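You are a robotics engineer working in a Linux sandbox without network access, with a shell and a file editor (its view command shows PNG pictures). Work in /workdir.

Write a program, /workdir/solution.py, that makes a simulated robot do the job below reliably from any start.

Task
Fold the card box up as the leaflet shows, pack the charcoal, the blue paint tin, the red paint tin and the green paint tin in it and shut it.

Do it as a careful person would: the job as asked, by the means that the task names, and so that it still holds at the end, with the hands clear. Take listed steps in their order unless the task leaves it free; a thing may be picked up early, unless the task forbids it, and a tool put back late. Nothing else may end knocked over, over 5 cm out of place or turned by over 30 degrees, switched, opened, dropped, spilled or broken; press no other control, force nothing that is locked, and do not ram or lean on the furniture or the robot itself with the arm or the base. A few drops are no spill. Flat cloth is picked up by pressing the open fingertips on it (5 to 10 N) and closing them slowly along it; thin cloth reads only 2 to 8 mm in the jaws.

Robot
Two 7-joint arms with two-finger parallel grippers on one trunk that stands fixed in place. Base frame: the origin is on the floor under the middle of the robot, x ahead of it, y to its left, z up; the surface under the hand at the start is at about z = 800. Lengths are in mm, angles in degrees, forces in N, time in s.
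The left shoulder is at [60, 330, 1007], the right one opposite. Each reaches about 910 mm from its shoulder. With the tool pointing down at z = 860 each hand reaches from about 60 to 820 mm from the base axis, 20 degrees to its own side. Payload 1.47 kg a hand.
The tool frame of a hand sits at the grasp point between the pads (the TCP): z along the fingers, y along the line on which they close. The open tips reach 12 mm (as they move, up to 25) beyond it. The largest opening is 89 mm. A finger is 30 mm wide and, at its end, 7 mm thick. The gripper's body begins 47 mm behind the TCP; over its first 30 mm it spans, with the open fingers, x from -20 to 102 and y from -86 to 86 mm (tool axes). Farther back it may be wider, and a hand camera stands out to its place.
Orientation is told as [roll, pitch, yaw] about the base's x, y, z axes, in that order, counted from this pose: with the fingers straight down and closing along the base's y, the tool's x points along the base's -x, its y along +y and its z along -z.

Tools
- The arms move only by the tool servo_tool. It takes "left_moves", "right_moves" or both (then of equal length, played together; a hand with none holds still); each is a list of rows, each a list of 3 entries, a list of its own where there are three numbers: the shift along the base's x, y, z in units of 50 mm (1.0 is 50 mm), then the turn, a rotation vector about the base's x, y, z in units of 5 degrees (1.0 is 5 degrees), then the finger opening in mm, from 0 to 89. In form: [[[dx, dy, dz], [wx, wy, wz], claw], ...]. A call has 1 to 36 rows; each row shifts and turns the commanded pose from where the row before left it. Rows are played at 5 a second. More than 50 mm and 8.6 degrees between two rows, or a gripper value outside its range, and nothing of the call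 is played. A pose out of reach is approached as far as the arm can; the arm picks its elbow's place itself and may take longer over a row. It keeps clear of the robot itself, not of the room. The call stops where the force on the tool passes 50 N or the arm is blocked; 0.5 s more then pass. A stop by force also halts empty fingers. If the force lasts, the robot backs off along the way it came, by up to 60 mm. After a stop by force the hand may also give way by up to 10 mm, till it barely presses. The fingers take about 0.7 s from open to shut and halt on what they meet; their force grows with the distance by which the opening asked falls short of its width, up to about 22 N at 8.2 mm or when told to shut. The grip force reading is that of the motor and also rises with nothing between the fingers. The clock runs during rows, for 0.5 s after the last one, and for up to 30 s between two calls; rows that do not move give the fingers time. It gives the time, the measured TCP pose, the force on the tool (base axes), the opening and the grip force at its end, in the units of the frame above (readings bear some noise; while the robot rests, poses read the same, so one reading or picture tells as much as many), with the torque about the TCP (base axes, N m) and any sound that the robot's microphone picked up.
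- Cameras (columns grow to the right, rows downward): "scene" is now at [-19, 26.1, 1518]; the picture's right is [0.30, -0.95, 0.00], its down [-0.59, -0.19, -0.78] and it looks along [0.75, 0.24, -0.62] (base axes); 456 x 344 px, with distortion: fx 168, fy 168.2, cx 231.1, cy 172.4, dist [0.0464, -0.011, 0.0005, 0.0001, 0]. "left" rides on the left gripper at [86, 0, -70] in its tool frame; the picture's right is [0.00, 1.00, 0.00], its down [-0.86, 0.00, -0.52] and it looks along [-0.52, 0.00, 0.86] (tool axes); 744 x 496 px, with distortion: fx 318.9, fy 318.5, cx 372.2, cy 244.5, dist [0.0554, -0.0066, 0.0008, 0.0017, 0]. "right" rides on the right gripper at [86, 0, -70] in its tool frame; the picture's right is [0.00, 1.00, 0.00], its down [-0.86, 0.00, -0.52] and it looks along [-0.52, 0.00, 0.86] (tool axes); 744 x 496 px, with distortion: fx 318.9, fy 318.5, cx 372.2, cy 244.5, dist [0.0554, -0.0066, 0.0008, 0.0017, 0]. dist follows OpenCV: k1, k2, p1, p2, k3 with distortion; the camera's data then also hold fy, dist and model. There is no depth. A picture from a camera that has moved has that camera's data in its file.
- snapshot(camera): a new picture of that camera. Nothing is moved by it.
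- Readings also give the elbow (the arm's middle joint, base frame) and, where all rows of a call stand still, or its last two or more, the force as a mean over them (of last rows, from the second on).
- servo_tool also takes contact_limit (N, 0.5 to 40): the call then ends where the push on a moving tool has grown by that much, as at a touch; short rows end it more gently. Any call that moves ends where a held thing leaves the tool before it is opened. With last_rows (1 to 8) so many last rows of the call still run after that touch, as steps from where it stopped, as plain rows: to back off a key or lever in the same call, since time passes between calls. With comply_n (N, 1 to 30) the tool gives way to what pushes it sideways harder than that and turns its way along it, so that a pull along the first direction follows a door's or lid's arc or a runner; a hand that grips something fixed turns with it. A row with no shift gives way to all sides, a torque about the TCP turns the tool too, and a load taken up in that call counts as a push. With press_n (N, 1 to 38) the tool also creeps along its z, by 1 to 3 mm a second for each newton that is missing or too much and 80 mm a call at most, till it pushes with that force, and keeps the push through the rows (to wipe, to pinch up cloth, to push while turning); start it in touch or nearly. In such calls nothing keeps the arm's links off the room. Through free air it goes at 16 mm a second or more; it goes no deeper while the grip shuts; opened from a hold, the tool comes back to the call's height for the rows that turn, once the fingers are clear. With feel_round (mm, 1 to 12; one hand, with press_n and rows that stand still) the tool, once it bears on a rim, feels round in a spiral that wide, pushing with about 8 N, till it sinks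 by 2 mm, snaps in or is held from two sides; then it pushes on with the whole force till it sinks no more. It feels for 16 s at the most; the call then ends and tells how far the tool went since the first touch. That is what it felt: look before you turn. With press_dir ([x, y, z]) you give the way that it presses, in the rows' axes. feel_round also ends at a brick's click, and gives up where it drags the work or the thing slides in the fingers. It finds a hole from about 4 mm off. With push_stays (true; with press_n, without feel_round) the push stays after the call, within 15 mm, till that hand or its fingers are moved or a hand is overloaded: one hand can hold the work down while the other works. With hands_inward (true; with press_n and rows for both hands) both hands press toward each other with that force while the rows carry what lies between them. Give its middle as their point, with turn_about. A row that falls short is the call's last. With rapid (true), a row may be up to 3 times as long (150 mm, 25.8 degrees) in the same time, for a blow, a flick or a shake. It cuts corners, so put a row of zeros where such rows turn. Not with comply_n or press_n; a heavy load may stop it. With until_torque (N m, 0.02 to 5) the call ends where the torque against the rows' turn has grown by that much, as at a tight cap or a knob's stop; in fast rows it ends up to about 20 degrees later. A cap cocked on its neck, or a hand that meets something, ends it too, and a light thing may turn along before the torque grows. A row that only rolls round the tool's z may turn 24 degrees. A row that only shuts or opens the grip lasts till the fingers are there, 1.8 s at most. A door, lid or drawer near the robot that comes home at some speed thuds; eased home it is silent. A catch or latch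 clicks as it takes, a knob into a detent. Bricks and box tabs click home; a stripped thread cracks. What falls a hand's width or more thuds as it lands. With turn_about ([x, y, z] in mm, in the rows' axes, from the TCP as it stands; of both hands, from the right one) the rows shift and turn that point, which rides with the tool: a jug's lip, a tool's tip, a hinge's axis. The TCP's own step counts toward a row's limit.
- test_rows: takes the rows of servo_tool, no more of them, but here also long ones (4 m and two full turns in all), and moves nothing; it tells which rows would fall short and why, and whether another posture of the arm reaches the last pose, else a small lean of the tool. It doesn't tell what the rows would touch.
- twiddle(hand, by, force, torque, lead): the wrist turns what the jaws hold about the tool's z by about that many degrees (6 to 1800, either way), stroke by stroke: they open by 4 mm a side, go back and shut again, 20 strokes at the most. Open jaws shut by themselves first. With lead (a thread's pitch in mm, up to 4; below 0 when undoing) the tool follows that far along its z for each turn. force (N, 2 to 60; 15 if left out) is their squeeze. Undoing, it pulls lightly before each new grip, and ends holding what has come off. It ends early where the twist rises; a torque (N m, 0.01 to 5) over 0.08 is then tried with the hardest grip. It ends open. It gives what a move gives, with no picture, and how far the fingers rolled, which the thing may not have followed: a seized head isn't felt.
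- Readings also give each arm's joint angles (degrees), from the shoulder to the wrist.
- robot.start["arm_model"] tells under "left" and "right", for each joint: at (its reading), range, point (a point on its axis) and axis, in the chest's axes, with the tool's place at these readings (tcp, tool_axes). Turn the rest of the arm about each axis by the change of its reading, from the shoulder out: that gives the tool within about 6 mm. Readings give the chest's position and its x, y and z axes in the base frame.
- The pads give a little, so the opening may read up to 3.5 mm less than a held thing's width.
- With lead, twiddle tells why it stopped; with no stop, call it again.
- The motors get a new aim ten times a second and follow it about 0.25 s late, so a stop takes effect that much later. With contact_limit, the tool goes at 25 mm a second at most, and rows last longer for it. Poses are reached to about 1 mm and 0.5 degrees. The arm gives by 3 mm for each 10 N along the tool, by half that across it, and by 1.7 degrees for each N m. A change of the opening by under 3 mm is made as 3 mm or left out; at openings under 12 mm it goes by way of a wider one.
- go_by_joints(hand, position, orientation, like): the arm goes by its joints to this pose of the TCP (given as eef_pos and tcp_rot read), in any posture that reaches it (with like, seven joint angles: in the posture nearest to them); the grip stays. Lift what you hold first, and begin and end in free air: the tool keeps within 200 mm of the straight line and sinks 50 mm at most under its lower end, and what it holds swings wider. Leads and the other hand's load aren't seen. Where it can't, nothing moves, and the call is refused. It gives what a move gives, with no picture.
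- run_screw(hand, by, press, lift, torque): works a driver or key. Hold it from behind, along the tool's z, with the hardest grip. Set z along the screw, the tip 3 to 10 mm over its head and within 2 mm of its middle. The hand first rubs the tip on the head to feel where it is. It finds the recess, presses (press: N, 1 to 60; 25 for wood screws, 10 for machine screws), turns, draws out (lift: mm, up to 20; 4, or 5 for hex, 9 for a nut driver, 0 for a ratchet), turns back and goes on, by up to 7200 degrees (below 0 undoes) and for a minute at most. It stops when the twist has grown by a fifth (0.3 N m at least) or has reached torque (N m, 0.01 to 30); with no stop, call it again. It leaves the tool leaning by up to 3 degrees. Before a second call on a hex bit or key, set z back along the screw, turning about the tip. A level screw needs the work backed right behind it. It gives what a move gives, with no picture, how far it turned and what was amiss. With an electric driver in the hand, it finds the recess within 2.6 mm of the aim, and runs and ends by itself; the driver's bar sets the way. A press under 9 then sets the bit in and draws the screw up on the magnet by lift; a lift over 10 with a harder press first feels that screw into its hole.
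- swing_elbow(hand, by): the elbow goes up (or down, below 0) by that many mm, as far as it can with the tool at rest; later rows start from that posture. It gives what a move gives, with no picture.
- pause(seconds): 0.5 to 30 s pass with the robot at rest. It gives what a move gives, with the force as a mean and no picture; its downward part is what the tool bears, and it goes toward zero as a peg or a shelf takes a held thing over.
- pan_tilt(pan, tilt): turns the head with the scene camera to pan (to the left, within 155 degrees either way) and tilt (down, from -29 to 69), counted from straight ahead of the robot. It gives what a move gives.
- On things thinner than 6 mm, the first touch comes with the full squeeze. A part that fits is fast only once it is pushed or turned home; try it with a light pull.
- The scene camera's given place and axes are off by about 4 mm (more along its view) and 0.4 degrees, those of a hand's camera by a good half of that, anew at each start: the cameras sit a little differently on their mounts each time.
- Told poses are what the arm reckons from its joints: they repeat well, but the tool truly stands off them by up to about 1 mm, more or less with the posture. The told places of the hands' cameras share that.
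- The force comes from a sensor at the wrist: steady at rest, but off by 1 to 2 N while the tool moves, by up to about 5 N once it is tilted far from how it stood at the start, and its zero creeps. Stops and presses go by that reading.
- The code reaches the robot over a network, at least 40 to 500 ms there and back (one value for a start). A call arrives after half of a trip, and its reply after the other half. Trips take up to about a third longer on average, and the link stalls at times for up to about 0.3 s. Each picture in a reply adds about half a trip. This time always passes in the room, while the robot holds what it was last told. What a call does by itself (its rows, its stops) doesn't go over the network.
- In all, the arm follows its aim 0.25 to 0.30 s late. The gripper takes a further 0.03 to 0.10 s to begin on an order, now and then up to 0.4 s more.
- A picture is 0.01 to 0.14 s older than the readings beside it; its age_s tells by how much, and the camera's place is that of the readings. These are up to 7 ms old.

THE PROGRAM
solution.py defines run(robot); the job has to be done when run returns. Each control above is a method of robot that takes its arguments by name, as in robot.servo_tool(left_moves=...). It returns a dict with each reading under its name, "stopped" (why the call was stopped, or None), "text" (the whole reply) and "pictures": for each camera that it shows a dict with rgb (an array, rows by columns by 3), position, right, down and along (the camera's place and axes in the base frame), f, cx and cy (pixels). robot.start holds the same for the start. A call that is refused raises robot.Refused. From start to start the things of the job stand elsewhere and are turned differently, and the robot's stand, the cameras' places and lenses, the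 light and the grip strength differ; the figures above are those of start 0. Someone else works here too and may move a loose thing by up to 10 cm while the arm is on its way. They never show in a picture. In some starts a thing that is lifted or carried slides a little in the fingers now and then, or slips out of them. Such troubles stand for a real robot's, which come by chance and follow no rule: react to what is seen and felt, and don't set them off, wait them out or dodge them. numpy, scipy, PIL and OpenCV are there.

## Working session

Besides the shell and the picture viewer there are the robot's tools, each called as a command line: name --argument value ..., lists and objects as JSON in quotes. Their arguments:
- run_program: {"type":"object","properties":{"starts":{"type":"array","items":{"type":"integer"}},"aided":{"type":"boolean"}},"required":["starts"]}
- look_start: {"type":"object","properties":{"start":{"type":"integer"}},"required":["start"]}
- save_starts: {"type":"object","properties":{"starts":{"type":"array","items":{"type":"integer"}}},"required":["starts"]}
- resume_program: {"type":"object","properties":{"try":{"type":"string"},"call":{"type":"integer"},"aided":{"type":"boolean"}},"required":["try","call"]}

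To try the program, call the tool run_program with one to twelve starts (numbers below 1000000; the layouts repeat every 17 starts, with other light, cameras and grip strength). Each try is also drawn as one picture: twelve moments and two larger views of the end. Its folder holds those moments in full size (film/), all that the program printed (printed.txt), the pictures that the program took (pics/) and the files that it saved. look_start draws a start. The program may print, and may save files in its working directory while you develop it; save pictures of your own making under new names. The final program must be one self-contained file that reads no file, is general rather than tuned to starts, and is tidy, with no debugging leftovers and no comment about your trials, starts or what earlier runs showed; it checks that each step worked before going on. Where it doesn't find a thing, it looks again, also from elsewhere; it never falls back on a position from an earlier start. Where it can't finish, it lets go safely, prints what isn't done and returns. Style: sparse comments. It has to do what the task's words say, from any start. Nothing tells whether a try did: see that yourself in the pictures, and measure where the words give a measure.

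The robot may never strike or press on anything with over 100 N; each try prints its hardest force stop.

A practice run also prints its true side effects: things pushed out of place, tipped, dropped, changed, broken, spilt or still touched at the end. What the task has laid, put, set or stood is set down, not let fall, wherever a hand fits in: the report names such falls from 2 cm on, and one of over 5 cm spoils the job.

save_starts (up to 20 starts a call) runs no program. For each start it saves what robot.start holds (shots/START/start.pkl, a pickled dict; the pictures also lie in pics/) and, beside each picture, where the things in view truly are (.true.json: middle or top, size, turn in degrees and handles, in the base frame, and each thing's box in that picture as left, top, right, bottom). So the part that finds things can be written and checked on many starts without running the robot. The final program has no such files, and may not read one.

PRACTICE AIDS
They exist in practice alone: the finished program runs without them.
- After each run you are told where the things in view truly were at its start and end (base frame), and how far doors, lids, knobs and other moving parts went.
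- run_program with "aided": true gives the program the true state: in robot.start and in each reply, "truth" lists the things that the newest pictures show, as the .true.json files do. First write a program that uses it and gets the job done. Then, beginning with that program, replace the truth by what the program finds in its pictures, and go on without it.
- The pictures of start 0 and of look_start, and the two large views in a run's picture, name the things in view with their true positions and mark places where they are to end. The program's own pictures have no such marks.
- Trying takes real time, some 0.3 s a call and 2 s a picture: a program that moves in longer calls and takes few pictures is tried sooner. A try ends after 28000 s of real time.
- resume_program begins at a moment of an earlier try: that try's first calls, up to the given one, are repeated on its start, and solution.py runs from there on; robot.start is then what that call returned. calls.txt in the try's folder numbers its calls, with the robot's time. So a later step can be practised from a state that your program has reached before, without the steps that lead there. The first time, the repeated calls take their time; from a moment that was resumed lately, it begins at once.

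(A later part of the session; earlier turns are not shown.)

run_program --starts '[5]' --aided true

```text
start 5: the program ran to its end; ended at 53 s after 27 calls; force stops 0; side effects: paint parcel is still touched; picture: runs/007_start5/film.png
truly, at the start (base frame, mm): card box middle [488.0, 195.0, 801.0], turned -1.0 degrees; charcoal middle [533.0, -293.0, 819.0], turned -12.0 degrees; card box inside top [488.0, 197.0, 803.0], turned -1.0 degrees; blue paint tin middle [551.0, -91.0, 819.0], turned -25.0 degrees; red paint tin middle [602.0, -169.0, 819.0], turned -10.0 degrees; green paint tin middle [519.0, -211.0, 819.0], turned 5.0 degrees; card box left side middle [371.0, 198.0, 801.0], turned to 0.0 degrees (shut 90.0, open 0.0); card box left front ear middle [368.0, 90.0, 801.0], turned to -0.0 degrees (shut 90.0, open 0.0); goods board middle [559.0, -197.0, 804.0], turned -15.0 degrees; card box front wall middle [485.0, 88.0, 801.0], turned to -0.0 degrees (shut 90.0, open 0.0); card box wall top middle [485.0, 59.0, 801.0], turned to -0.0 degrees (shut 90.0, open 0.0); card box left back ear middle [374.0, 305.0, 801.0], turned to 0.0 degrees (shut 90.0, open 0.0); card box inner wall middle [484.0, 31.0, 801.0], turned to -0.0 degrees (shut 90.0, open 0.0); card box back wall middle [491.0, 302.0, 801.0], turned to -0.0 degrees (shut 90.0, open 0.0); card box right side middle [605.0, 192.0, 801.0], turned to 0.0 degrees (shut 90.0, open 0.0); card box right front ear middle [602.0, 85.0, 801.0], turned to -0.0 degrees (shut 90.0, open 0.0)
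truly, at the end (base frame, mm): card box middle [487.0, 196.0, 802.0], turned -1.0 degrees; charcoal middle [533.0, -293.0, 819.0], turned -12.0 degrees; card box inside top [487.0, 198.0, 803.0], turned -1.0 degrees; green paint tin middle [519.0, -211.0, 819.0], turned 5.0 degrees; card box front wall middle [484.0, 89.0, 802.0], turned to 0.0 degrees (shut 90.0, open 0.0); card box right side middle [604.0, 193.0, 801.0], turned to -0.0 degrees (shut 90.0, open 0.0); card box wall top middle [484.0, 60.0, 802.0], turned to -0.0 degrees (shut 90.0, open 0.0); card box left side middle [370.0, 199.0, 802.0], turned to 0.0 degrees (shut 90.0, open 0.0); card box right back ear middle [607.0, 300.0, 802.0], turned to 0.0 degrees (shut 90.0, open 0.0); card box left front ear middle [368.0, 92.0, 802.0], turned to 0.0 degrees (shut 90.0, open 0.0); card box inner wall middle [483.0, 32.0, 802.0], turned to -0.0 degrees (shut 90.0, open 0.0); card box right front ear middle [601.0, 86.0, 802.0], turned to 0.0 degrees (shut 90.0, open 0.0); card box back wall middle [490.0, 303.0, 801.0], turned to -0.0 degrees (shut 90.0, open 0.0); card box left back ear middle [373.0, 306.0, 802.0], turned to 0.0 degrees (shut 90.0, open 0.0); card box right lid wing middle [599.0, 406.0, 802.0], turned to 0.0 degrees (shut 90.0, open 0.0); box leaflet middle [810.0, 396.0, 933.0], turned -89.0 degrees
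truly, parts that move: card box left side turns from 90 (shut) to 0 (open) degrees: 0 at the start, 0 to 0 on the way, 0 at the end; card box left front ear turns from 90 (shut) to 0 (open) degrees: -0 at the start, -0 to -0 on the way, 0 at the end; card box front wall turns from 90 (shut) to 0 (open) degrees: -0 at the start, -0 to -0 on the way, 0 at the end; card box wall top turns from 90 (shut) to 0 (open) degrees: -0 at the start, -0 to -0 on the way, -0 at the end; card box left back ear turns from 90 (shut) to 0 (open) degrees: 0 at the start, 0 to 0 on the way, 0 at the end; card box inner wall turns from 90 (shut) to 0 (open) degrees: -0 at the start, -0 to -0 on the way, -0 at the end; card box back wall turns from 90 (shut) to 0 (open) degrees: -0 at the start, -0 to -0 on the way, -0 at the end; card box right side turns from 90 (shut) to 0 (open) degrees: 0 at the start, 0 to 0 on the way, -0 at the end
eft_elbow: [249.0, 243.9, 1220.1]
right_eef_pos: [467.6, 153.1, 831.3]
right_tcp_rot: [-0.2, -30.0, 89.1]
right_ft_force: [-0.1, -0.2, 0.6]
right_torque: [0.04, 0.0, -0.01]
right_grip_width: 0.0
right_gripper_force: 22.2
right_joint angles: [66.7, 32.1, -23.4, 105.5, 61.4, 35.6, 91.1]
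right_elbow: [157.1, -158.0, 1230.2]
left joints allow a turn about the tool's z of: [300.0, -100.0]
chest position: [0.1, -0.1, 1007.0]
chest axes: [[1.0, 0.0, 0.0], [0.0, 1.0, 0.0], [0.0, 0.0, 1.0]]
head pan, tilt: [0.6, 52.4]
stopped in row 9 (left hand): the force on the tool changed by as much as was asked; the commanded pose now lies on the row's line, as far along as the tool got
  30.6 0 l [641.3 212.3 823.1] [  0.    0.1 -91.4] F [-0.3  0.3  0.4] g 0.0   box [489.0, 196.0, 801.0] -1.0 t0
  31.5 .5 l [641.3 212.3 823.1] [  0.    0.1 -91.4] F [-0.2  0.2  0.2] g 0.0   box [489.0, 196.0, 802.0] -1.0 t0
  32.4 .5 l [641.2 212.5 824.3] [  0.    0.1 -91.4] F [0.  0.3 0. ] g 0.0   box [489.0, 196.0, 802.0] -1.0 t0
  35.6 edge l [632.9 211.8 825.6] [  0.    0.1 -91.4] F [-0.2  0.4  2.1] g 0.0 stopped in row 11 (left hand): the force on the tool changed  box [487.0, 196.0, 802.0] -1.0 t0
  35.6 r r [467.6 153.1 831.3] [ -0.2 -30.   89.1] F [-0.2 -0.4  0.3] g 0.0 stopped in row 11 (left hand): the force on the tool changed  box [487.0, 196.0, 802.0] -1.0 t0
  36.6 th3 l [632.6 212.  826.2] [ -0.1   0.1 -91.4] F [ 0.  -0.1 -0.1] g 0.0   box [487.0, 196.0, 802.0] -1.0 t0
  37.9 th6 l [632.2 212.2 831.4] [  0.    0.1 -91.3] F [-0.3  0.2 -0.4] g 0.0   box [487.0, 196.0, 802.0] -1.0 t0
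  39.2 th10 l [632.  211.8 834.6] [  0.    0.1 -91.4] F [ 0.2  0.2 -0.1] g 0.0   box [487.0, 196.0, 802.0] -1.0 t0
  40.4 th15 l [630.1 211.9 838.5] [  0.    0.1 -91.4] F [-0.3  0.3 -0.3] g 0.0   box [487.0, 196.0, 802.0] -1.0 t0
  41.7 th20 l [629.  211.7 843.6] [  0.    0.1 -91.4] F [-0.2  0.2 -0.3] g 0.0   box [487.0, 196.0, 802.0] -1.0 t0
  42.8 th25 l [627.7 211.9 847.1] [  0.    0.1 -91.4] F [-0.1  0.  -0.3] g 0.0   box [487.0, 196.0, 802.0] -1.0 t0
  44.0 th30 l [625.1 211.8 850.5] [  0.    0.1 -91.4] F [-0.1 -0.3 -0.1] g 0.0   box [487.0, 196.0, 802.0] -1.0 t0
  45.7 th40 l [620.  211.5 859.1] [  0.    0.1 -91.4] F [ 0.   0.2 -0.3] g 0.0   box [487.0, 196.0, 802.0] -1.0 t0
  47.1 off l [649.6 211.8 858.8] [ -0.1   0.1 -91.4] F [0.  0.4 0. ] g 0.0   box [487.0, 196.0, 801.0] -1.0 t0
  52.7 5s l [649.1 211.8 858.5] [  0.    0.1 -91.4] F [-0.1  0.4 -0.2] g 0.0   box [487.0, 196.0, 802.0] -1.0 t0
```

```bash
cd /workdir; grep -E '^ +[0-9]' runs/007_start5/printed.txt | head -12
```

```text
  19.1 r r [467.5 152.7 841.5] [  0.2 -30.3  88.8] F [-0.3 -0.1  0. ] g 0.0   box [488.0, 195.0, 801.0] -1.0 t0
  19.1 l l [637.7 212.3 924.1] [  0.    0.1 -91.4] F [-0.1  0.1 -0.2] g 0.0   box [488.0, 195.0, 801.0] -1.0 t0
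  20.7 touch r [467.4 153.2 831.4] [ -0.1 -30.3  88.9] F [ 0.2 -0.5  0.7] g 0.0 stopped in row 1 (right hand): the force on the tool changed  box [489.0, 196.0, 802.0] -1.0 t0
  22.4 p r [467.3 153.  831.4] [ -0.1 -29.8  89. ] F [-0.3 -0.4 -0.1] g 0.0   box [489.0, 196.0, 802.0] -1.0 t0
  23.3 deeper r [467.5 153.2 831.2] [ -0.1 -29.9  89. ] F [-1.4 -1.4  4.2] g 0.0   box [489.0, 196.0, 801.0] -1.0 t0
  25.9 p r [467.5 153.2 831.2] [ -0.1 -29.9  89. ] F [-1.5 -1.5  4.6] g 0.0   box [489.0, 196.0, 801.0] -1.0 t0
  27.4 l l [641.5 212.6 835.6] [  0.    0.1 -91.3] F [-0.1  0.2 -0.1] g 0.0   box [489.0, 196.0, 801.0] -1.0 t0
  29.7 touch l [641.2 212.3 823.1] [ -0.1   0.1 -91.4] F [-0.4  0.   0.3] g 0.0 stopped in row 9 (left hand): the force on the tool changed   box [489.0, 196.0, 801.0] -1.0 t0
  30.6 0 l [641.3 212.3 823.1] [  0.    0.1 -91.4] F [-0.3  0.3  0.4] g 0.0   box [489.0, 196.0, 801.0] -1.0 t0
  31.5 .5 l [641.3 212.3 823.1] [  0.    0.1 -91.4] F [-0.2  0.2  0.2] g 0.0   box [489.0, 196.0, 802.0] -1.0 t0
  32.4 .5 l [641.2 212.5 824.3] [  0.    0.1 -91.4] F [0.  0.3 0. ] g 0.0   box [489.0, 196.0, 802.0] -1.0 t0
  35.6 edge l [632.9 211.8 825.6] [  0.    0.1 -91.4] F [-0.2  0.4  2.1] g 0.0 stopped in row 11 (left hand): the force on the tool changed  box [487.0, 196.0, 802.0] -1.0 t0
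```

```bash
cd /workdir; cat > dev/lib0.py <<'EOF'
import numpy as np, cv2, pickle, json
from scipy.spatial.transform import Rotation as Rot
np.set_printoptions(precision=1,suppress=True,linewidth=200)
R0=np.diag([-1.,1,-1])
def Rof(rpy): return Rot.from_euler('xyz',rpy,degrees=True).as_matrix()@R0
def rot(axis,deg):
    a=np.array(axis,float); return Rot.from_rotvec(a/np.linalg.norm(a)*np.radians(deg)).as_matrix()
X,Y,Z=np.eye(3)
HANDS=('left','right')
class Bot:
    def __init__(s,robot):
        s.robot=robot; s.r=robot.start
        s.g={h:min(89,max(0,s.r[h+'_grip_width'])) for h in HANDS}
        s.log=[]; s.th={}; s.note(s.r); s.cmd={h:s.pose(h) for h in HANDS}
    def note(s,r):
        s.r={**s.r,**r}
        for t in r.get('truth',[]): s.th[t['name']]=t
        s.now={t['name']:t for t in r.get('truth',[])}
        for l in r['text'].split('\n'):
            if 'reach' in l or 'sound' in l or 'click' in l or 'heard' in l: print('   !!',l[:200])
        return r
    def pose(s,h): return np.array(s.r[h+'_eef_pos'],float),Rof(s.r[h+'_tcp_rot'])
    def F(s,h): return np.array(s.r[h+'_ft_force'])
    def rows(s,h,way,step=35,turn=7):
        p0,Ra=s.cmd[h]; rows=[]
        for p,R,g in way:
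            R=Ra if R is None else R; p=p0 if p is None else np.array(p,float)
            g=s.g[h] if g is None else g; g0=s.g[h]; s.g[h]=g
            w=Rot.from_matrix(R@Ra.T).as_rotvec(degrees=True); d=p-p0
            n=int(max(1,np.ceil(np.linalg.norm(d)/step),np.ceil(np.linalg.norm(w)/turn)))
            rows+=[[list(d/n/50),list(w/n/5),float(g0+(g-g0)*(i+1)/n)] for i in range(n)]
            p0,Ra=p,R
        s.cmd[h]=(p0,Ra)
        return rows
    def path(s,h,way,step=35,turn=7,**kw):
        rows=s.rows(h,way,step,turn)
        for i in range(0,len(rows),36):
            r=s.note(s.robot.servo_tool(**{h+'_moves':rows[i:i+36]},**kw))
            if r['stopped']: break
        if r['stopped'] or 'press_n' in kw or 'comply_n' in kw or 'out of reach' in r['text']: s.cmd[h]=s.pose(h)
        return r
    def go(s,h,p,R=None,g=None,**kw): return s.path(h,[(p,R,g)],**kw)
    def by(s,h,d,g=None,**kw): return s.go(h,s.cmd[h][0]+np.array(d,float),None,g,**kw)
    def press(s,h,n,rows=6,**kw): return s.path(h,[(None,None,None)]*rows,press_n=n,press_dir=[0,0,-1],**kw)
    def snap(s,c):
        r=s.note(s.robot.snapshot(camera=c)); s.log.append(dict(s.r)); return r['pictures'][c]
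    def pause(s,t): return s.note(s.robot.pause(seconds=t))
    def say(s,tag,h):
        r=s.r; p,R=s.pose(h); t=p+R[:,2]*tip(r[h+'_grip_width'])
        if hasattr(s,'Rb'): t=s.Rb.T@(t-s.c); F=s.Rb.T@s.F(h)
        else: F=s.F(h)
        print(f"{r['time_s']:6.1f}",tag,h[0],t,'F',F,f"g{r[h+'_grip_width']:.0f}",'STOP' if r['stopped'] else '',s.angles())
    def angles(s):
        ab=lambda n:''.join(w[0] for w in n.split()[2:])+('*' if n.endswith('wing') else '')
        b=s.now.get('card box')
        return ' '.join(f"{ab(n)}={t['now']:.0f}" for n,t in sorted(s.now.items()) if 'now' in t and abs(t['now'])>0.4)+(" box %.0f %.0f %.0f %.0f t%.0f"%(*b['centre'],b['yaw'],b['tilt']) if b else '')
    def save(s): pickle.dump(s.log,open('log.pkl','wb'))
def tip(g): return 11+np.sqrt(55**2-(35.465-(88.9-g)/2)**2)-42.04
def boxframe(b):
    t=b.th['card box']; c=np.array([*t['centre'][:2],800.]); Rb=rot(Z,t['yaw']); b.c=c; b.Rb=Rb
    return (lambda x,y,z:c+Rb@np.array([x,y,z],float)),Rb
at=lambda p,R,g=0:p-R[:,2]*tip(g)
EOF
cat > dev/e2.py <<'EOF'
def run(robot):
    b=Bot(robot)
    B,Rb=boxframe(b)
    Rr=Rb@rot(X,30)@Rof([0,0,-270])
    Rl=Rb@Rof([0,0,270])
    b.path('left',[([450,280,1100],Rof([0,0,140]),0),(at(B(155,20,100),Rl),Rl,0),(at(B(155,20,12),Rl),Rl,0)])
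    b.path('right',[([450,-100,1050],Rof([0,0,-140]),0),(at(B(-20,-30,100),Rr),Rr,0),(at(B(-20,-30,20),Rr),Rr,0)])
    b.press('right',20,10,push_stays=True); b.say('press','right'); print(b.r['text'].split('\n')[-1])
    b.by('left',[0,0,-20],contact_limit=2,step=2); b.say('touch','left'); b.say('r','right')
    b.by('left',[0,0,-0.5]); b.say('0','left')
    for i in range(9):
        b.by('left',Rb@[-1.2,0,0]); b.say('in','left')
    b.say('r','right'); b.snap('left')
    p0=b.cmd['left'][0]
    for th in (3,6,10,15,20,25,30,40):
        a=np.radians(th)
        b.go('left',p0+Rb@[-51*(1-np.cos(a)),0,51*np.sin(a)],step=2); b.say(f'th{th}','left')
    b.snap('left'); b.snap('right')
    b.by('left',Rb@[30,0,0]); b.say('off','left')
    b.pause(5); b.say('5s','left')
    b.save()
EOF
cat dev/lib0.py dev/e2.py > solution.py
```

```text
(no output)
```

run_program --starts '[5]' --aided true

```text
start 5: the program ran to its end; ended at 51 s after 29 calls; force stops 0; side effects: paint parcel is still touched; picture: runs/008_start5/film.png
truly, at the start (base frame, mm): card box middle [488.0, 195.0, 801.0], turned -1.0 degrees; charcoal middle [533.0, -293.0, 819.0], turned -12.0 degrees; card box inside top [488.0, 197.0, 803.0], turned -1.0 degrees; blue paint tin middle [551.0, -91.0, 819.0], turned -25.0 degrees; red paint tin middle [602.0, -169.0, 819.0], turned -10.0 degrees; green paint tin middle [519.0, -211.0, 819.0], turned 5.0 degrees; card box left side middle [371.0, 198.0, 801.0], turned to 0.0 degrees (shut 90.0, open 0.0); card box left front ear middle [368.0, 90.0, 801.0], turned to -0.0 degrees (shut 90.0, open 0.0); goods board middle [559.0, -197.0, 804.0], turned -15.0 degrees; card box front wall middle [485.0, 88.0, 801.0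], turned to -0.0 degrees (shut 90.0, open 0.0); card box wall top middle [485.0, 59.0, 801.0], turned to -0.0 degrees (shut 90.0, open 0.0); card box left back ear middle [374.0, 305.0, 801.0], turned to 0.0 degrees (shut 90.0, open 0.0); card box inner wall middle [484.0, 31.0, 801.0], turned to -0.0 degrees (shut 90.0, open 0.0); card box back wall middle [491.0, 302.0, 801.0], turned to -0.0 degrees (shut 90.0, open 0.0); card box right side middle [605.0, 192.0, 801.0], turned to 0.0 degrees (shut 90.0, open 0.0); card box right front ear middle [602.0, 85.0, 801.0], turned to -0.0 degrees (shut 90.0, open 0.0)
truly, at the end (base frame, mm): card box middle [489.0, 198.0, 801.0], turned -1.0 degrees; charcoal middle [533.0, -293.0, 819.0], turned -12.0 degrees; card box inside top [489.0, 199.0, 803.0], turned -1.0 degrees; green paint tin middle [519.0, -211.0, 819.0], turned 5.0 degrees; card box right side middle [606.0, 196.0, 804.0], turned to 5.8 degrees (shut 90.0, open 0.0); card box front wall middle [487.0, 90.0, 802.0], turned to 0.0 degrees (shut 90.0, open 0.0); card box wall top middle [487.0, 61.0, 802.0], turned to -0.0 degrees (shut 90.0, open 0.0); card box left side middle [372.0, 199.0, 802.0], turned to 0.0 degrees (shut 90.0, open 0.0); card box right back ear middle [608.0, 303.0, 804.0], turned to 0.0 degrees (shut 90.0, open 0.0); card box left front ear middle [370.0, 92.0, 802.0], turned to 0.0 degrees (shut 90.0, open 0.0); card box inner wall middle [486.0, 33.0, 802.0], turned to -0.0 degrees (shut 90.0, open 0.0); card box right front ear middle [604.0, 88.0, 804.0], turned to 0.0 degrees (shut 90.0, open 0.0); card box back wall middle [491.0, 305.0, 801.0], turned to 0.0 degrees (shut 90.0, open 0.0); card box left back ear middle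 [374.0, 306.0, 802.0], turned to 0.0 degrees (shut 90.0, open 0.0); card box right lid wing middle [599.0, 408.0, 802.0], turned to 0.0 degrees (shut 90.0, open 0.0); box leaflet middle [810.0, 396.0, 933.0], turned -89.0 degrees
truly, parts that move: card box left side turns from 90 (shut) to 0 (open) degrees: 0 at the start, 0 to 0 on the way, 0 at the end; card box left front ear turns from 90 (shut) to 0 (open) degrees: -0 at the start, -0 to -0 on the way, 0 at the end; card box front wall turns from 90 (shut) to 0 (open) degrees: -0 at the start, -0 to -0 on the way, 0 at the end; card box wall top turns from 90 (shut) to 0 (open) degrees: -0 at the start, -0 to -0 on the way, -0 at the end; card box left back ear turns from 90 (shut) to 0 (open) degrees: 0 at the start, 0 to 0 on the way, 0 at the end; card box inner wall turns from 90 (shut) to 0 (open) degrees: -0 at the start, -0 to -0 on the way, -0 at the end; card box back wall turns from 90 (shut) to 0 (open) degrees: -0 at the start, -0 to -0 on the way, 0 at the end; card box right side turns from 90 (shut) to 0 (open) degrees: 0 at the start, 0 to 23.8 on the way, 5.8 at the end
  22.6 press r [-18.  -27.6  10.8] F [-6.  -6.4 20.1] g0   box 490 197 801 -1 t0
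head pan, tilt: [0.6, 52.4]
  25.0 touch l [154.5  19.6  -0. ] F [-0.3  0.1  0.1] g0 STOP  box 490 197 801 -1 t0
  25.0 r r [-17.9 -27.5  10.8] F [-4.3 -4.4 19.3] g0 STOP  box 490 197 801 -1 t0
  26.0 0 l [155.2  19.6  -0. ] F [-0.7 -0.1  1.2] g0   box 490 197 801 -1 t0
  26.9 in l [154.4  20.1  -0.1] F [ 0.4 -0.4  1.6] g0   box 490 197 801 -1 t0
  27.7 in l [152.6  20.2  -0. ] F [0.8 0.3 2. ] g0   box 490 197 801 -1 t0
  28.6 in l [151.5  20.   -0.1] F [1.  0.4 1.9] g0   box 490 197 801 -1 t0
  29.5 in l [150.4  20.   -0. ] F [1.  0.2 2. ] g0   box 490 197 801 -1 t0
  30.4 in l [150.  20.  -0.] F [2.7 0.5 1.1] g0   box 490 197 801 -1 t0
  31.2 in l [149.5  20.2  -0.1] F [ 5.4  0.4 -0.1] g0   box 490 197 801 -1 t0
  32.1 in l [149.4  20.1   0.4] F [ 7.1  0.4 -0.5] g0  rs=1 box 490 197 801 -1 t0
  33.0 in l [148.8  20.3   1.7] F [ 8.6  1.  -0.5] g0  rs=2 box 490 197 801 -1 t0
  33.9 in l [148.5  20.5   1.5] F [10.3  1.6  0.1] g0  rs=2 box 490 197 801 -1 t0
  33.9 r r [-18.  -27.3  10.8] F [-4.4 -4.1 19.4] g0  rs=2 box 490 197 801 -1 t0
  35.2 th3 l [148.3  21.1   3.5] F [ 9.6  1.5 -0.7] g0  rs=4 box 489 197 801 -1 t0
  36.2 th6 l [147.9  21.3   5.4] F [ 9.7  1.5 -1. ] g0  rs=6 box 489 197 801 -1 t0
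  37.3 th10 l [147.1  21.5   9.1] F [ 9.4  2.4 -1.1] g0  rs=10 box 489 197 801 -1 t0
  38.6 th15 l [146.3  21.7  12.9] F [10.   2.4 -1.8] g0  rs=15 box 489 197 801 -1 t0
  39.9 th20 l [145.2  21.6  16.8] F [ 8.9  2.3 -1.6] g0  rs=19 box 489 197 801 -1 t0
  41.1 th25 l [143.3  21.5  21.4] F [ 8.4  1.6 -0.9] g0  rs=24 box 489 198 801 -1 t0
  42.4 th30 l [136.8  19.6  24.5] F [ 0.   0.  -0.1] g0  rs=6 box 489 198 801 -1 t0
  44.1 th40 l [132.4  19.9  32. ] F [ 0.  -0.1  0. ] g0  rs=6 box 489 198 801 -1 t0
  45.4 off l [162.   20.5  31.6] F [ 0.  -0.2 -0.1] g0  rs=6 box 489 198 801 -1 t0
  51.1 5s l [161.6  20.2  31.6] F [ 0.1 -0.1 -0.3] g0  rs=6 box 489 198 801 -1 t0
```

```bash
cd /workdir; cat >> dev/lib0.py <<'EOF'
def pad(p,R,g,side):
    # TCP for the tip edge of one pad at p; side=+1: the finger at tool +y
    return p-R[:,2]*tip(g)-R[:,1]*side*g/2
EOF
cat > dev/e2.py <<'EOF'
def run(robot):
    b=Bot(robot)
    B,Rb=boxframe(b)
    Rr=Rb@rot(X,30)@Rof([0,0,-270])
    Rl=Rb@rot(Y,3)@Rof([0,0,270])   # tool +y = box +x
    P=lambda x,z,y=35:pad(B(x,y,z),Rl,89,1)
    b.path('left',[([450,280,1100],Rof([0,0,140]),89),(P(151,100),Rl,89),(P(151,10),Rl,89)])
    b.path('right',[([450,-100,1050],Rof([0,0,-140]),0),(at(B(-20,-40,100),Rr),Rr,0),(at(B(-20,-40,20),Rr),Rr,0)])
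    b.press('right',20,8,push_stays=True); b.say('press','right')
    b.by('left',[0,0,-20],contact_limit=2,step=2); b.say('touch','left')
    b.by('left',[0,0,-0.5])
    b.by('left',Rb@[-15,0,0],contact_limit=6,step=2); b.say('edge','left')
    p0=b.cmd['left'][0]+Rb@[-4,0,0]
    b.go('left',p0); b.say('load','left')
    arc=lambda th:p0+Rb@[-47*(1-np.cos(np.radians(th))),0,47*np.sin(np.radians(th))]
    for ths in ((5,10,15),(20,25),(30,35),(40,45)):
        b.path('left',[(arc(t),None,None) for t in ths]); b.say(f'th{ths[-1]}','left')
    b.by('left',Rb@[20,0,8],step=8); b.say('off','left')
    b.pause(5); b.say('5s','left')
    b.path('left',[(P(152,30),None,None),(P(152,6),None,None),(P(138,6),None,None)],step=10); b.say('under','left')
    for x,z in ((132,14),(124,22),(115,26),(105,28),(95,30)):
        b.go('left',P(x,z),step=4); b.say('push','left')
    for x in (90,84,78,70,60):
        b.go('left',P(x,30),step=4); b.say('push','left')
        b.go('left',P(115,30),step=8); b.say('   back','left')
    b.pause(10); b.say('10s','left')
    b.pause(30); b.say('40s','left')
    b.snap('left'); b.snap('right')
    b.save()
EOF
cat dev/lib0.py dev/e2.py > solution.py
```

```text
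(no output)
```

run_program --starts '[5]' --aided true

```text
start 5: the program ran to its end; ended at 111 s after 35 calls; force stops 0; side effects: paint parcel is still touched; picture: runs/009_start5/film.png
truly, at the start (base frame, mm): card box middle [488.0, 195.0, 801.0], turned -1.0 degrees; charcoal middle [533.0, -293.0, 819.0], turned -12.0 degrees; card box inside top [488.0, 197.0, 803.0], turned -1.0 degrees; blue paint tin middle [551.0, -91.0, 819.0], turned -25.0 degrees; red paint tin middle [602.0, -169.0, 819.0], turned -10.0 degrees; green paint tin middle [519.0, -211.0, 819.0], turned 5.0 degrees; card box left side middle [371.0, 198.0, 801.0], turned to 0.0 degrees (shut 90.0, open 0.0); card box left front ear middle [368.0, 90.0, 801.0], turned to -0.0 degrees (shut 90.0, open 0.0); goods board middle [559.0, -197.0, 804.0], turned -15.0 degrees; card box front wall middle [485.0, 88.0, 801.0], turned to -0.0 degrees (shut 90.0, open 0.0); card box wall top middle [485.0, 59.0, 801.0], turned to -0.0 degrees (shut 90.0, open 0.0); card box left back ear middle [374.0, 305.0, 801.0], turned to 0.0 degrees (shut 90.0, open 0.0); card box inner wall middle [484.0, 31.0, 801.0], turned to -0.0 degrees (shut 90.0, open 0.0); card box back wall middle [491.0, 302.0, 801.0], turned to -0.0 degrees (shut 90.0, open 0.0); card box right side middle [605.0, 192.0, 801.0], turned to 0.0 degrees (shut 90.0, open 0.0); card box right front ear middle [602.0, 85.0, 801.0], turned to -0.0 degrees (shut 90.0, open 0.0)
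truly, at the end (base frame, mm): card box middle [489.0, 199.0, 801.0], turned 0.0 degrees; charcoal middle [533.0, -293.0, 819.0], turned -12.0 degrees; card box inside top [489.0, 200.0, 803.0], turned 0.0 degrees; green paint tin middle [519.0, -211.0, 819.0], turned 5.0 degrees; card box front wall middle [488.0, 91.0, 802.0], turned to 0.0 degrees (shut 90.0, open 0.0); card box right side middle [606.0, 198.0, 802.0], turned to 0.0 degrees (shut 90.0, open 0.0); card box wall top middle [488.0, 62.0, 802.0], turned to -0.0 degrees (shut 90.0, open 0.0); card box right back ear middle [607.0, 305.0, 802.0], turned to 0.0 degrees (shut 90.0, open 0.0); card box back wall middle [490.0, 306.0, 801.0], turned to 0.0 degrees (shut 90.0, open 0.0); card box left side middle [372.0, 199.0, 802.0], turned to 0.0 degrees (shut 90.0, open 0.0); card box left front ear middle [371.0, 92.0, 802.0], turned to 0.0 degrees (shut 90.0, open 0.0); card box inner wall middle [488.0, 34.0, 802.0], turned to -0.0 degrees (shut 90.0, open 0.0); card box right front ear middle [605.0, 91.0, 802.0], turned to 0.0 degrees (shut 90.0, open 0.0); card box right lid wing middle [597.0, 411.0, 802.0], turned to 0.0 degrees (shut 90.0, open 0.0); card box left back ear middle [373.0, 306.0, 802.0], turned to 0.0 degrees (shut 90.0, open 0.0); card box lid middle [490.0, 408.0, 801.0], turned to -0.0 degrees (shut 90.0, open 0.0)
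truly, parts that move: card box left side turns from 90 (shut) to 0 (open) degrees: 0 at the start, 0 to 0 on the way, 0 at the end; card box left front ear turns from 90 (shut) to 0 (open) degrees: -0 at the start, -0 to -0 on the way, 0 at the end; card box front wall turns from 90 (shut) to 0 (open) degrees: -0 at the start, -0 to -0 on the way, 0 at the end; card box wall top turns from 90 (shut) to 0 (open) degrees: -0 at the start, -0 to -0 on the way, -0 at the end; card box left back ear turns from 90 (shut) to 0 (open) degrees: 0 at the start, 0 to 0 on the way, 0 at the end; card box inner wall turns from 90 (shut) to 0 (open) degrees: -0 at the start, -0 to -0 on the way, -0 at the end; card box back wall turns from 90 (shut) to 0 (open) degrees: -0 at the start, -0 to -0 on the way, 0 at the end; card box right side turns from 90 (shut) to 0 (open) degrees: 0 at the start, 0 to 11.9 on the way, 0 at the end
  21.9 press r [-17.8 -39.2  10.9] F [-5.3 -5.4 19.8] g0   box 489 197 801 -1 t0
  24.1 touch l [106.   35.6   2.4] F [-0.4  0.2  0.1] g89 STOP  box 489 197 801 -1 t0
  27.2 edge l [98.1 36.5  2. ] F [ 0.5  0.8 -0.2] g89 STOP  box 489 197 801 -1 t0
  28.1 load l [97.7 36.3  3. ] F [ 5.8  0.7 -0.4] g89  rs=1 box 489 197 801 -1 t0
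  29.3 th15 l [95.4 37.2 13.6] F [ 5.5  1.6 -2. ] g89  rs=12 box 488 198 801 0 t0
  30.4 th25 l [89.9 35.8 21.3] F [-0.4  0.1 -0.2] g89   box 488 198 801 0 t0
  31.5 th35 l [85.9 35.8 28.8] F [ 0.1  0.7 -0.3] g89   box 488 198 801 0 t0
  32.6 th45 l [80.7 36.  35.1] F [ 0.1  0.3 -0.4] g89   box 488 198 801 0 t0
  33.8 off l [100.9  36.1  43. ] F [-0.3  0.5  0. ] g89   box 488 198 801 0 t0
  39.5 5s l [100.9  36.1  43.1] F [-0.6  0.5 -0.3] g89   box 488 198 801 0 t0
  41.5 under l [93.3 34.   8.2] F [ 0.1  0.3 -0.2] g89   box 488 198 801 0 t0
  42.8 push l [87.9 34.6 16.6] F [-0.5  0.2 -0.1] g89   box 488 198 801 0 t0
  44.1 push l [79.7 34.7 24.6] F [-0.1  0.1 -0.4] g89   box 488 198 801 0 t0
  45.4 push l [70.7 34.2 27.8] F [-0.2  0.1 -0.3] g89   box 488 198 801 0 t0
  46.6 push l [60.6 34.3 30. ] F [-0.3  0.1 -0.1] g89   box 488 198 801 0 t0
  47.9 push l [50.8 34.5 32.3] F [-0.3  0.2 -0.1] g89   box 488 198 801 0 t0
  49.0 push l [45.8 33.9 32.2] F [-0.   0.4  0. ] g89   box 488 198 801 0 t0
  50.5    back l [70.9 34.3 32.8] F [-0.3 -0.1  0. ] g89   box 488 198 801 0 t0
  52.7 push l [39.4 34.6 32.5] F [ 0.1  0.3 -0.4] g89   box 488 198 801 0 t0
  54.2    back l [70.4 35.1 32.1] F [-0.2  0.3 -0.2] g89   box 488 198 801 0 t0
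  56.9 push l [33.1 35.4 32.5] F [ 0.2  0.  -0.4] g89   box 488 198 801 0 t0
  58.5    back l [70.2 35.2 32.2] F [-0.1  0.4 -0.4] g89   box 488 198 801 0 t0
  61.6 push l [26.4 35.7 32.6] F [-0.   0.2 -0.4] g89   box 488 198 801 0 t0
  63.5    back l [70.5 36.  32. ] F [-0.5  0.2 -0.5] g89   box 488 198 801 0 t0
  67.0 push l [16.6 36.5 32.6] F [ 0.1  0.2 -0.4] g89   box 489 198 801 0 t0
  69.0    back l [71.2 36.6 32.1] F [-0.3  0.1  0.1] g89   box 489 198 801 0 t0
  79.7 10s l [72.1 36.6 32.3] F [-0.3  0.4  0.2] g89   box 489 198 801 0 t0
 110.3 40s l [72.1 36.6 32.3] F [-0.3 -0.   0. ] g89   box 489 199 801 0 t0
```

```bash
cd /workdir; python3 - <<'EOF'
s=open('dev/e2.py').read()
s=s.replace("Rb@[-4,0,0]","Rb@[-8,0,0]").replace("-47*(1","-51*(1").replace("0,47*np","0,49*np")
open('dev/e2.py','w').write(s)
EOF
cat dev/lib0.py dev/e2.py > solution.py
```

```text
(no output)
```

run_program --starts '[5]' --aided true

```text
start 5: the program ran to its end; ended at 111 s after 35 calls; force stops 0; side effects: paint parcel is still touched; picture: runs/010_start5/film.png
truly, at the start (base frame, mm): card box middle [488.0, 195.0, 801.0], turned -1.0 degrees; charcoal middle [533.0, -293.0, 819.0], turned -12.0 degrees; card box inside top [488.0, 197.0, 803.0], turned -1.0 degrees; blue paint tin middle [551.0, -91.0, 819.0], turned -25.0 degrees; red paint tin middle [602.0, -169.0, 819.0], turned -10.0 degrees; green paint tin middle [519.0, -211.0, 819.0], turned 5.0 degrees; card box left side middle [371.0, 198.0, 801.0], turned to 0.0 degrees (shut 90.0, open 0.0); card box left front ear middle [368.0, 90.0, 801.0], turned to -0.0 degrees (shut 90.0, open 0.0); goods board middle [559.0, -197.0, 804.0], turned -15.0 degrees; card box front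 wall middle [485.0, 88.0, 801.0], turned to -0.0 degrees (shut 90.0, open 0.0); card box wall top middle [485.0, 59.0, 801.0], turned to -0.0 degrees (shut 90.0, open 0.0); card box left back ear middle [374.0, 305.0, 801.0], turned to 0.0 degrees (shut 90.0, open 0.0); card box inner wall middle [484.0, 31.0, 801.0], turned to -0.0 degrees (shut 90.0, open 0.0); card box back wall middle [491.0, 302.0, 801.0], turned to -0.0 degrees (shut 90.0, open 0.0); card box right side middle [605.0, 192.0, 801.0], turned to 0.0 degrees (shut 90.0, open 0.0); card box right front ear middle [602.0, 85.0, 801.0], turned to -0.0 degrees (shut 90.0, open 0.0)
truly, at the end (base frame, mm): card box middle [488.0, 199.0, 801.0], turned 0.0 degrees; charcoal middle [533.0, -293.0, 819.0], turned -12.0 degrees; card box inside top [488.0, 201.0, 803.0], turned 0.0 degrees; green paint tin middle [519.0, -211.0, 819.0], turned 5.0 degrees; card box front wall middle [488.0, 92.0, 802.0], turned to 0.0 degrees (shut 90.0, open 0.0); card box right side middle [605.0, 199.0, 803.0], turned to 3.9 degrees (shut 90.0, open 0.0); card box wall top middle [488.0, 63.0, 802.0], turned to -0.0 degrees (shut 90.0, open 0.0); card box right back ear middle [605.0, 306.0, 803.0], turned to 0.0 degrees (shut 90.0, open 0.0); card box back wall middle [488.0, 306.0, 801.0], turned to 0.0 degrees (shut 90.0, open 0.0); card box left side middle [371.0, 199.0, 802.0], turned to 0.0 degrees (shut 90.0, open 0.0); card box left front ear middle [371.0, 91.0, 802.0], turned to 0.0 degrees (shut 90.0, open 0.0); card box inner wall middle [488.0, 34.0, 802.0], turned to -0.0 degrees (shut 90.0, open 0.0); card box right front ear middle [605.0, 92.0, 803.0], turned to -0.0 degrees (shut 90.0, open 0.0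); card box right lid wing middle [594.0, 412.0, 802.0], turned to 0.0 degrees (shut 90.0, open 0.0); card box left back ear middle [371.0, 305.0, 802.0], turned to 0.0 degrees (shut 90.0, open 0.0); card box lid middle [487.0, 408.0, 801.0], turned to -0.0 degrees (shut 90.0, open 0.0)
truly, parts that move: card box left side turns from 90 (shut) to 0 (open) degrees: 0 at the start, 0 to 0 on the way, 0 at the end; card box left front ear turns from 90 (shut) to 0 (open) degrees: -0 at the start, -0 to -0 on the way, 0 at the end; card box front wall turns from 90 (shut) to 0 (open) degrees: -0 at the start, -0 to -0 on the way, 0 at the end; card box wall top turns from 90 (shut) to 0 (open) degrees: -0 at the start, -0 to -0 on the way, -0 at the end; card box left back ear turns from 90 (shut) to 0 (open) degrees: 0 at the start, 0 to 0 on the way, 0 at the end; card box inner wall turns from 90 (shut) to 0 (open) degrees: -0 at the start, -0 to -0 on the way, -0 at the end; card box back wall turns from 90 (shut) to 0 (open) degrees: -0 at the start, -0 to -0 on the way, 0 at the end; card box right side turns from 90 (shut) to 0 (open) degrees: 0 at the start, 0 to 15.4 on the way, 3.9 at the end
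  21.9 press r [-17.8 -39.2  10.9] F [-5.3 -5.4 19.8] g0   box 489 197 801 -1 t0
  24.1 touch l [106.   35.6   2.4] F [-0.4  0.2  0.1] g89 STOP  box 489 197 801 -1 t0
  27.2 edge l [98.1 36.5  2. ] F [ 0.5  0.8 -0.2] g89 STOP  box 489 197 801 -1 t0
  28.1 load l [95.8 38.5  4.7] F [ 9.1  2.8 -0.6] g89  rs=3 box 487 198 801 0 t0
  29.3 th15 l [93.3 39.4 15.6] F [ 8.9  3.7 -2. ] g89  rs=15 box 487 198 801 0 t0
  30.4 th25 l [85.5 36.1 22.5] F [-0.2  0.5  0.3] g89  rs=4 box 487 198 801 0 t0
  31.5 th35 l [81.1 36.  29.5] F [-0.1  0.7 -0.3] g89  rs=4 box 487 198 801 0 t0
  32.6 th45 l [75.5 36.  35.9] F [-0.1  0.2 -0.3] g89  rs=4 box 487 198 801 0 t0
  33.8 off l [95.3 36.1 43.7] F [-0.3  0.5 -0.1] g89  rs=4 box 487 198 801 0 t0
  39.5 5s l [95.3 36.2 43.9] F [-0.6  0.4 -0.3] g89  rs=4 box 487 198 801 0 t0
  41.5 under l [93.7 33.8  8.6] F [0.5 0.1 0.6] g89  rs=4 box 487 198 801 0 t0
  42.8 push l [87.8 33.7 16.2] F [-0.5  0.2 -0.2] g89  rs=4 box 487 198 801 0 t0
  44.1 push l [79.8 34.  23.9] F [-0.2 -0.  -0.4] g89  rs=4 box 487 198 801 0 t0
  45.4 push l [70.5 34.2 27.8] F [-0.2  0.1 -0.3] g89  rs=4 box 487 198 801 0 t0
  46.6 push l [60.6 34.8 30.2] F [-0.2  0.2 -0.2] g89  rs=4 box 487 198 801 0 t0
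  47.9 push l [51.7 34.2 32.5] F [-0.1  0.2  0. ] g89  rs=4 box 487 198 801 0 t0
  49.0 push l [45.7 34.4 31.8] F [0.1 0.2 0. ] g89  rs=4 box 487 198 801 0 t0
  50.5    back l [71.  34.3 32.8] F [-0.2  0.1  0.1] g89  rs=4 box 487 199 801 0 t0
  52.7 push l [39.5 34.9 32.5] F [ 0.1  0.3 -0.3] g89  rs=4 box 487 199 801 0 t0
  54.2    back l [70.6 34.9 32.1] F [-0.   0.3 -0.3] g89  rs=4 box 487 199 801 0 t0
  56.9 push l [33.5 35.  32.4] F [ 0.2 -0.1 -0.3] g89  rs=4 box 487 199 801 0 t0
  58.5    back l [70.5 34.9 32.3] F [-0.1  0.3 -0.3] g89  rs=4 box 487 199 801 0 t0
  61.6 push l [25.9 35.3 32.7] F [-0.   0.1 -0.4] g89  rs=4 box 487 199 801 0 t0
  63.5    back l [70.8 35.8 32.6] F [-0.   0.2 -0.4] g89  rs=4 box 487 199 801 0 t0
  67.0 push l [16.6 35.9 32. ] F [ 0.1  0.2 -0.3] g89  rs=4 box 487 199 801 0 t0
  69.0    back l [71.2 36.4 31.9] F [-0.2  0.1  0.2] g89  rs=4 box 488 199 801 0 t0
  79.7 10s l [71.7 36.4 32.1] F [-0.3  0.4  0.2] g89  rs=4 box 488 199 801 0 t0
 110.3 40s l [71.9 36.5 32.3] F [-0.3 -0.   0. ] g89  rs=4 box 488 199 801 0 t0
```

```bash
cd /workdir; cat > dev/e2.py <<'EOF'
def run(robot):
    b=Bot(robot)
    B,Rb=boxframe(b)
    Rr=Rb@rot(X,30)@Rof([0,0,-270])
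    Rl=Rb@rot(Y,3)@Rof([0,0,270])   # tool +y = box +x
    P=lambda x,z,y=0:pad(B(x,y,z),Rl,89,1)
    b.path('left',[([450,280,1100],Rof([0,0,140]),89),(P(151,100),Rl,89),(P(151,10),Rl,89)])
    b.path('right',[([450,-100,1050],Rof([0,0,-140]),0),(at(B(-55,-10,100),Rr),Rr,0),(at(B(-55,-10,16),Rr),Rr,0)])
    b.press('right',28,3,push_stays=True); b.say('press','right')
    b.by('left',[0,0,-20],contact_limit=2,step=2); b.say('touch','left')
    b.by('left',[0,0,-0.5])
    b.by('left',Rb@[-15,0,0],contact_limit=6,step=2); b.say('edge','left')
    d=list(-Rb[:,0])
    b.path('left',[(None,None,None)]*2,press_n=15,press_dir=d); b.say('load','left')
    arc=lambda th:Rb@[-51*(1-np.cos(np.radians(th))),0,49*np.sin(np.radians(th))]
    t0=0
    for ths in ((5,10,15),(20,25),(30,35),(40,45)):
        p0=b.cmd['left'][0]-arc(t0)
        b.path('left',[(p0+arc(t),None,None) for t in ths],press_n=15,press_dir=d); b.say(f'th{ths[-1]}','left'); t0=ths[-1]
    b.say('','right')
    b.by('left',Rb@[30,0,0],step=8); b.say('off','left')
    b.pause(5); b.say('5s','left'); b.cmd['left']=b.pose('left')
    b.path('left',[(P(152,30),None,None),(P(152,6),None,None),(P(138,6),None,None)],step=10); b.say('under','left')
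    for x,z in ((132,14),(124,22),(115,26),(105,28),(95,30)):
        b.go('left',P(x,z),step=4); b.say('push','left')
    for x in (90,84,78,70,60):
        b.go('left',P(x,30),step=4); b.say('push','left')
        b.go('left',P(115,30),step=8); b.say('   back','left')
    b.pause(10); b.say('10s','left')
    b.pause(30); b.say('40s','left')
    b.snap('left'); b.snap('right')
    b.save()
EOF
cat dev/lib0.py dev/e2.py > solution.py
```

```text
(no output)
```

run_program --starts '[5]' --aided true

```text
start 5: the program ran to its end; ended at 111 s after 35 calls; force stops 0; side effects: paint parcel is still touched; picture: runs/011_start5/film.png
truly, at the start (base frame, mm): card box middle [488.0, 195.0, 801.0], turned -1.0 degrees; charcoal middle [533.0, -293.0, 819.0], turned -12.0 degrees; card box inside top [488.0, 197.0, 803.0], turned -1.0 degrees; blue paint tin middle [551.0, -91.0, 819.0], turned -25.0 degrees; red paint tin middle [602.0, -169.0, 819.0], turned -10.0 degrees; green paint tin middle [519.0, -211.0, 819.0], turned 5.0 degrees; card box left side middle [371.0, 198.0, 801.0], turned to 0.0 degrees (shut 90.0, open 0.0); card box left front ear middle [368.0, 90.0, 801.0], turned to -0.0 degrees (shut 90.0, open 0.0); goods board middle [559.0, -197.0, 804.0], turned -15.0 degrees; card box front wall middle [485.0, 88.0, 801.0], turned to -0.0 degrees (shut 90.0, open 0.0); card box wall top middle [485.0, 59.0, 801.0], turned to -0.0 degrees (shut 90.0, open 0.0); card box left back ear middle [374.0, 305.0, 801.0], turned to 0.0 degrees (shut 90.0, open 0.0); card box inner wall middle [484.0, 31.0, 801.0], turned to -0.0 degrees (shut 90.0, open 0.0); card box back wall middle [491.0, 302.0, 801.0], turned to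 -0.0 degrees (shut 90.0, open 0.0); card box right side middle [605.0, 192.0, 801.0], turned to 0.0 degrees (shut 90.0, open 0.0); card box right front ear middle [602.0, 85.0, 801.0], turned to -0.0 degrees (shut 90.0, open 0.0)
truly, at the end (base frame, mm): card box middle [492.0, 199.0, 801.0], turned -1.0 degrees; charcoal middle [533.0, -293.0, 819.0], turned -12.0 degrees; card box inside top [492.0, 201.0, 803.0], turned -1.0 degrees; card box right side middle [591.0, 197.0, 826.0], turned to 70.8 degrees (shut 90.0, open 0.0); card box left side middle [374.0, 202.0, 802.0], turned to 0.0 degrees (shut 90.0, open 0.0); card box front wall middle [489.0, 92.0, 802.0], turned to 0.0 degrees (shut 90.0, open 0.0); card box left front ear middle [372.0, 95.0, 802.0], turned to -0.0 degrees (shut 90.0, open 0.0); card box right front ear middle [589.0, 89.0, 825.0], turned to -1.3 degrees (shut 90.0, open 0.0); card box right back ear middle [595.0, 303.0, 825.0], turned to -1.3 degrees (shut 90.0, open 0.0); card box wall top middle [488.0, 63.0, 802.0], turned to -0.0 degrees (shut 90.0, open 0.0); card box back wall middle [494.0, 306.0, 801.0], turned to 0.0 degrees (shut 90.0, open 0.0); card box left back ear middle [377.0, 309.0, 802.0], turned to 0.0 degrees (shut 90.0, open 0.0); card box inner wall middle [487.0, 35.0, 802.0], turned to -0.0 degrees (shut 90.0, open 0.0); card box right lid wing middle [603.0, 409.0, 802.0], turned to 0.0 degrees (shut 90.0, open 0.0); card box lid middle [497.0, 408.0, 802.0], turned to -0.0 degrees (shut 90.0, open 0.0); card box left lid wing middle [390.0, 414.0, 802.0], turned to 0.0 degrees (shut 90.0, open 0.0)
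truly, parts that move: card box left side turns from 90 (shut) to 0 (open) degrees: 0 at the start, 0 to 0 on the way, 0 at the end; card box left front ear turns from 90 (shut) to 0 (open) degrees: -0 at the start, -0 to -0 on the way, -0 at the end; card box front wall turns from 90 (shut) to 0 (open) degrees: -0 at the start, -0 to -0 on the way, 0 at the end; card box wall top turns from 90 (shut) to 0 (open) degrees: -0 at the start, -0 to -0 on the way, -0 at the end; card box left back ear turns from 90 (shut) to 0 (open) degrees: 0 at the start, 0 to 0 on the way, 0 at the end; card box inner wall turns from 90 (shut) to 0 (open) degrees: -0 at the start, -0 to -0 on the way, -0 at the end; card box back wall turns from 90 (shut) to 0 (open) degrees: -0 at the start, -0 to -0 on the way, 0 at the end; card box right side turns from 90 (shut) to 0 (open) degrees: 0 at the start, 0 to 135.1 on the way, 70.8 at the end
  20.9 press r [-52.8  -9.8  10.9] F [-4.8 -4.1 17.5] g0   box 490 197 801 -1 t0
  23.1 touch l [104.7  -0.3   2.6] F [-0.2  0.2 -0.1] g89 STOP  box 490 197 801 -1 t0
  26.6 edge l [99.1  1.2  1.8] F [1.1 0.4 1.4] g89 STOP  box 490 197 801 -1 t0
  27.7 load l [99.1  1.7  3.9] F [13.8 -0.1 -0.3] g89  rs=2 box 490 197 801 -1 t0
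  29.0 th15 l [96.6  2.  15.8] F [13.4  0.7 -0.8] g89  rs=16 box 490 198 801 -1 t0
  30.0 th25 l [93.2  1.9 24.6] F [11.2  1.2  0.8] g89  rs=27 box 490 198 801 -1 t0
  31.1 th35 l [87.4  1.9 33.4] F [10.3  1.   2.4] g89  rs=39 box 490 198 801 -1 t0
  32.2 th45 l [80.8  2.  40.3] F [8.7 2.  3.7] g89  rs=50 box 490 198 801 -1 t0
  32.2  r [-52.6  -8.9  10.7] F [-7.4 -7.1 27.2] g0  rs=50 box 490 198 801 -1 t0
  34.4 off l [106.1   0.5  35.7] F [-0.3  0.2 -0.4] g89  rs=20 box 490 198 801 -1 t0
  40.1 5s l [105.8   0.1  36.6] F [-0.2  0.2 -0.3] g89  rs=20 box 490 198 801 -1 t0
  42.0 under l [95.3 -0.4  9.5] F [ 3.9 -0.6  0.5] g89  rs=23 box 490 198 801 -1 t0
  43.2 push l [91.  -0.5 18.1] F [ 5.7 -0.5  0.8] g89  rs=34 box 490 198 801 -1 t0
  44.5 push l [83.1 -0.5 27.4] F [ 6.4 -0.1  1.5] g89  rs=47 box 490 198 801 -1 t0
  45.8 push l [75.6 -0.1 32.9] F [ 7.4 -0.9  4.1] g89  rs=58 box 490 198 801 -1 t0
  47.0 push l [63.5 -0.  32.8] F [4.1 0.3 2.4] g89  rs=74 box 490 198 801 -1 t0
  48.3 push l [52.6 -0.1 34.1] F [3.4 0.6 1.3] g89  rs=86 box 490 198 801 -1 t0
  49.4 push l [48.1 -0.1 34.3] F [4.8 0.8 1.1] g89  rs=93 box 490 198 801 -1 t0
  50.9    back l [70.5 -0.2 31.9] F [ 1.4  0.3 -0.3] g89  rs=65 box 490 198 801 -1 t0
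  53.1 push l [40.5 -0.  32.2] F [ 5.4  0.5 -1.7] g89  rs=108 box 490 198 801 -1 t0
  54.6    back l [69.6 -0.1 31.6] F [ 0.4  0.6 -0.3] g89  rs=66 box 490 198 801 -1 t0
  57.3 push l [34.3  0.6 32.8] F [ 5.   0.1 -0.6] g89  rs=117 box 490 198 801 -1 t0
  59.0    back l [70.1  0.4 32.9] F [ 0.5 -0.1 -0.2] g89  rs=66 box 490 198 801 -1 t0
  62.0 push l [26.8  1.3 32.6] F [4.2 0.9 0.7] g89  rs=128 box 490 198 801 -1 t0
  64.0    back l [70.7  1.2 32. ] F [-0.   0.1 -0.5] g89  rs=65 box 490 198 801 -1 t0
  67.5 push l [18.6  1.7 33.9] F [5.5 0.4 0.9] g89  rbe=-1 rfe=-1 rs=135 box 490 198 801 -1 t0
  69.6    back l [70.9  1.5 32.7] F [0. 0. 0.] g89  rbe=-1 rfe=-1 rs=71 box 490 199 801 -1 t0
  80.2 10s l [70.6  1.8 32.5] F [-0.2  0.3  0.2] g89  rbe=-1 rfe=-1 rs=71 box 491 199 801 -1 t0
 110.9 40s l [70.6  1.8 32.4] F [-0.5  0.1  0.1] g89  rbe=-1 rfe=-1 rs=71 box 492 199 801 -1 t0
```

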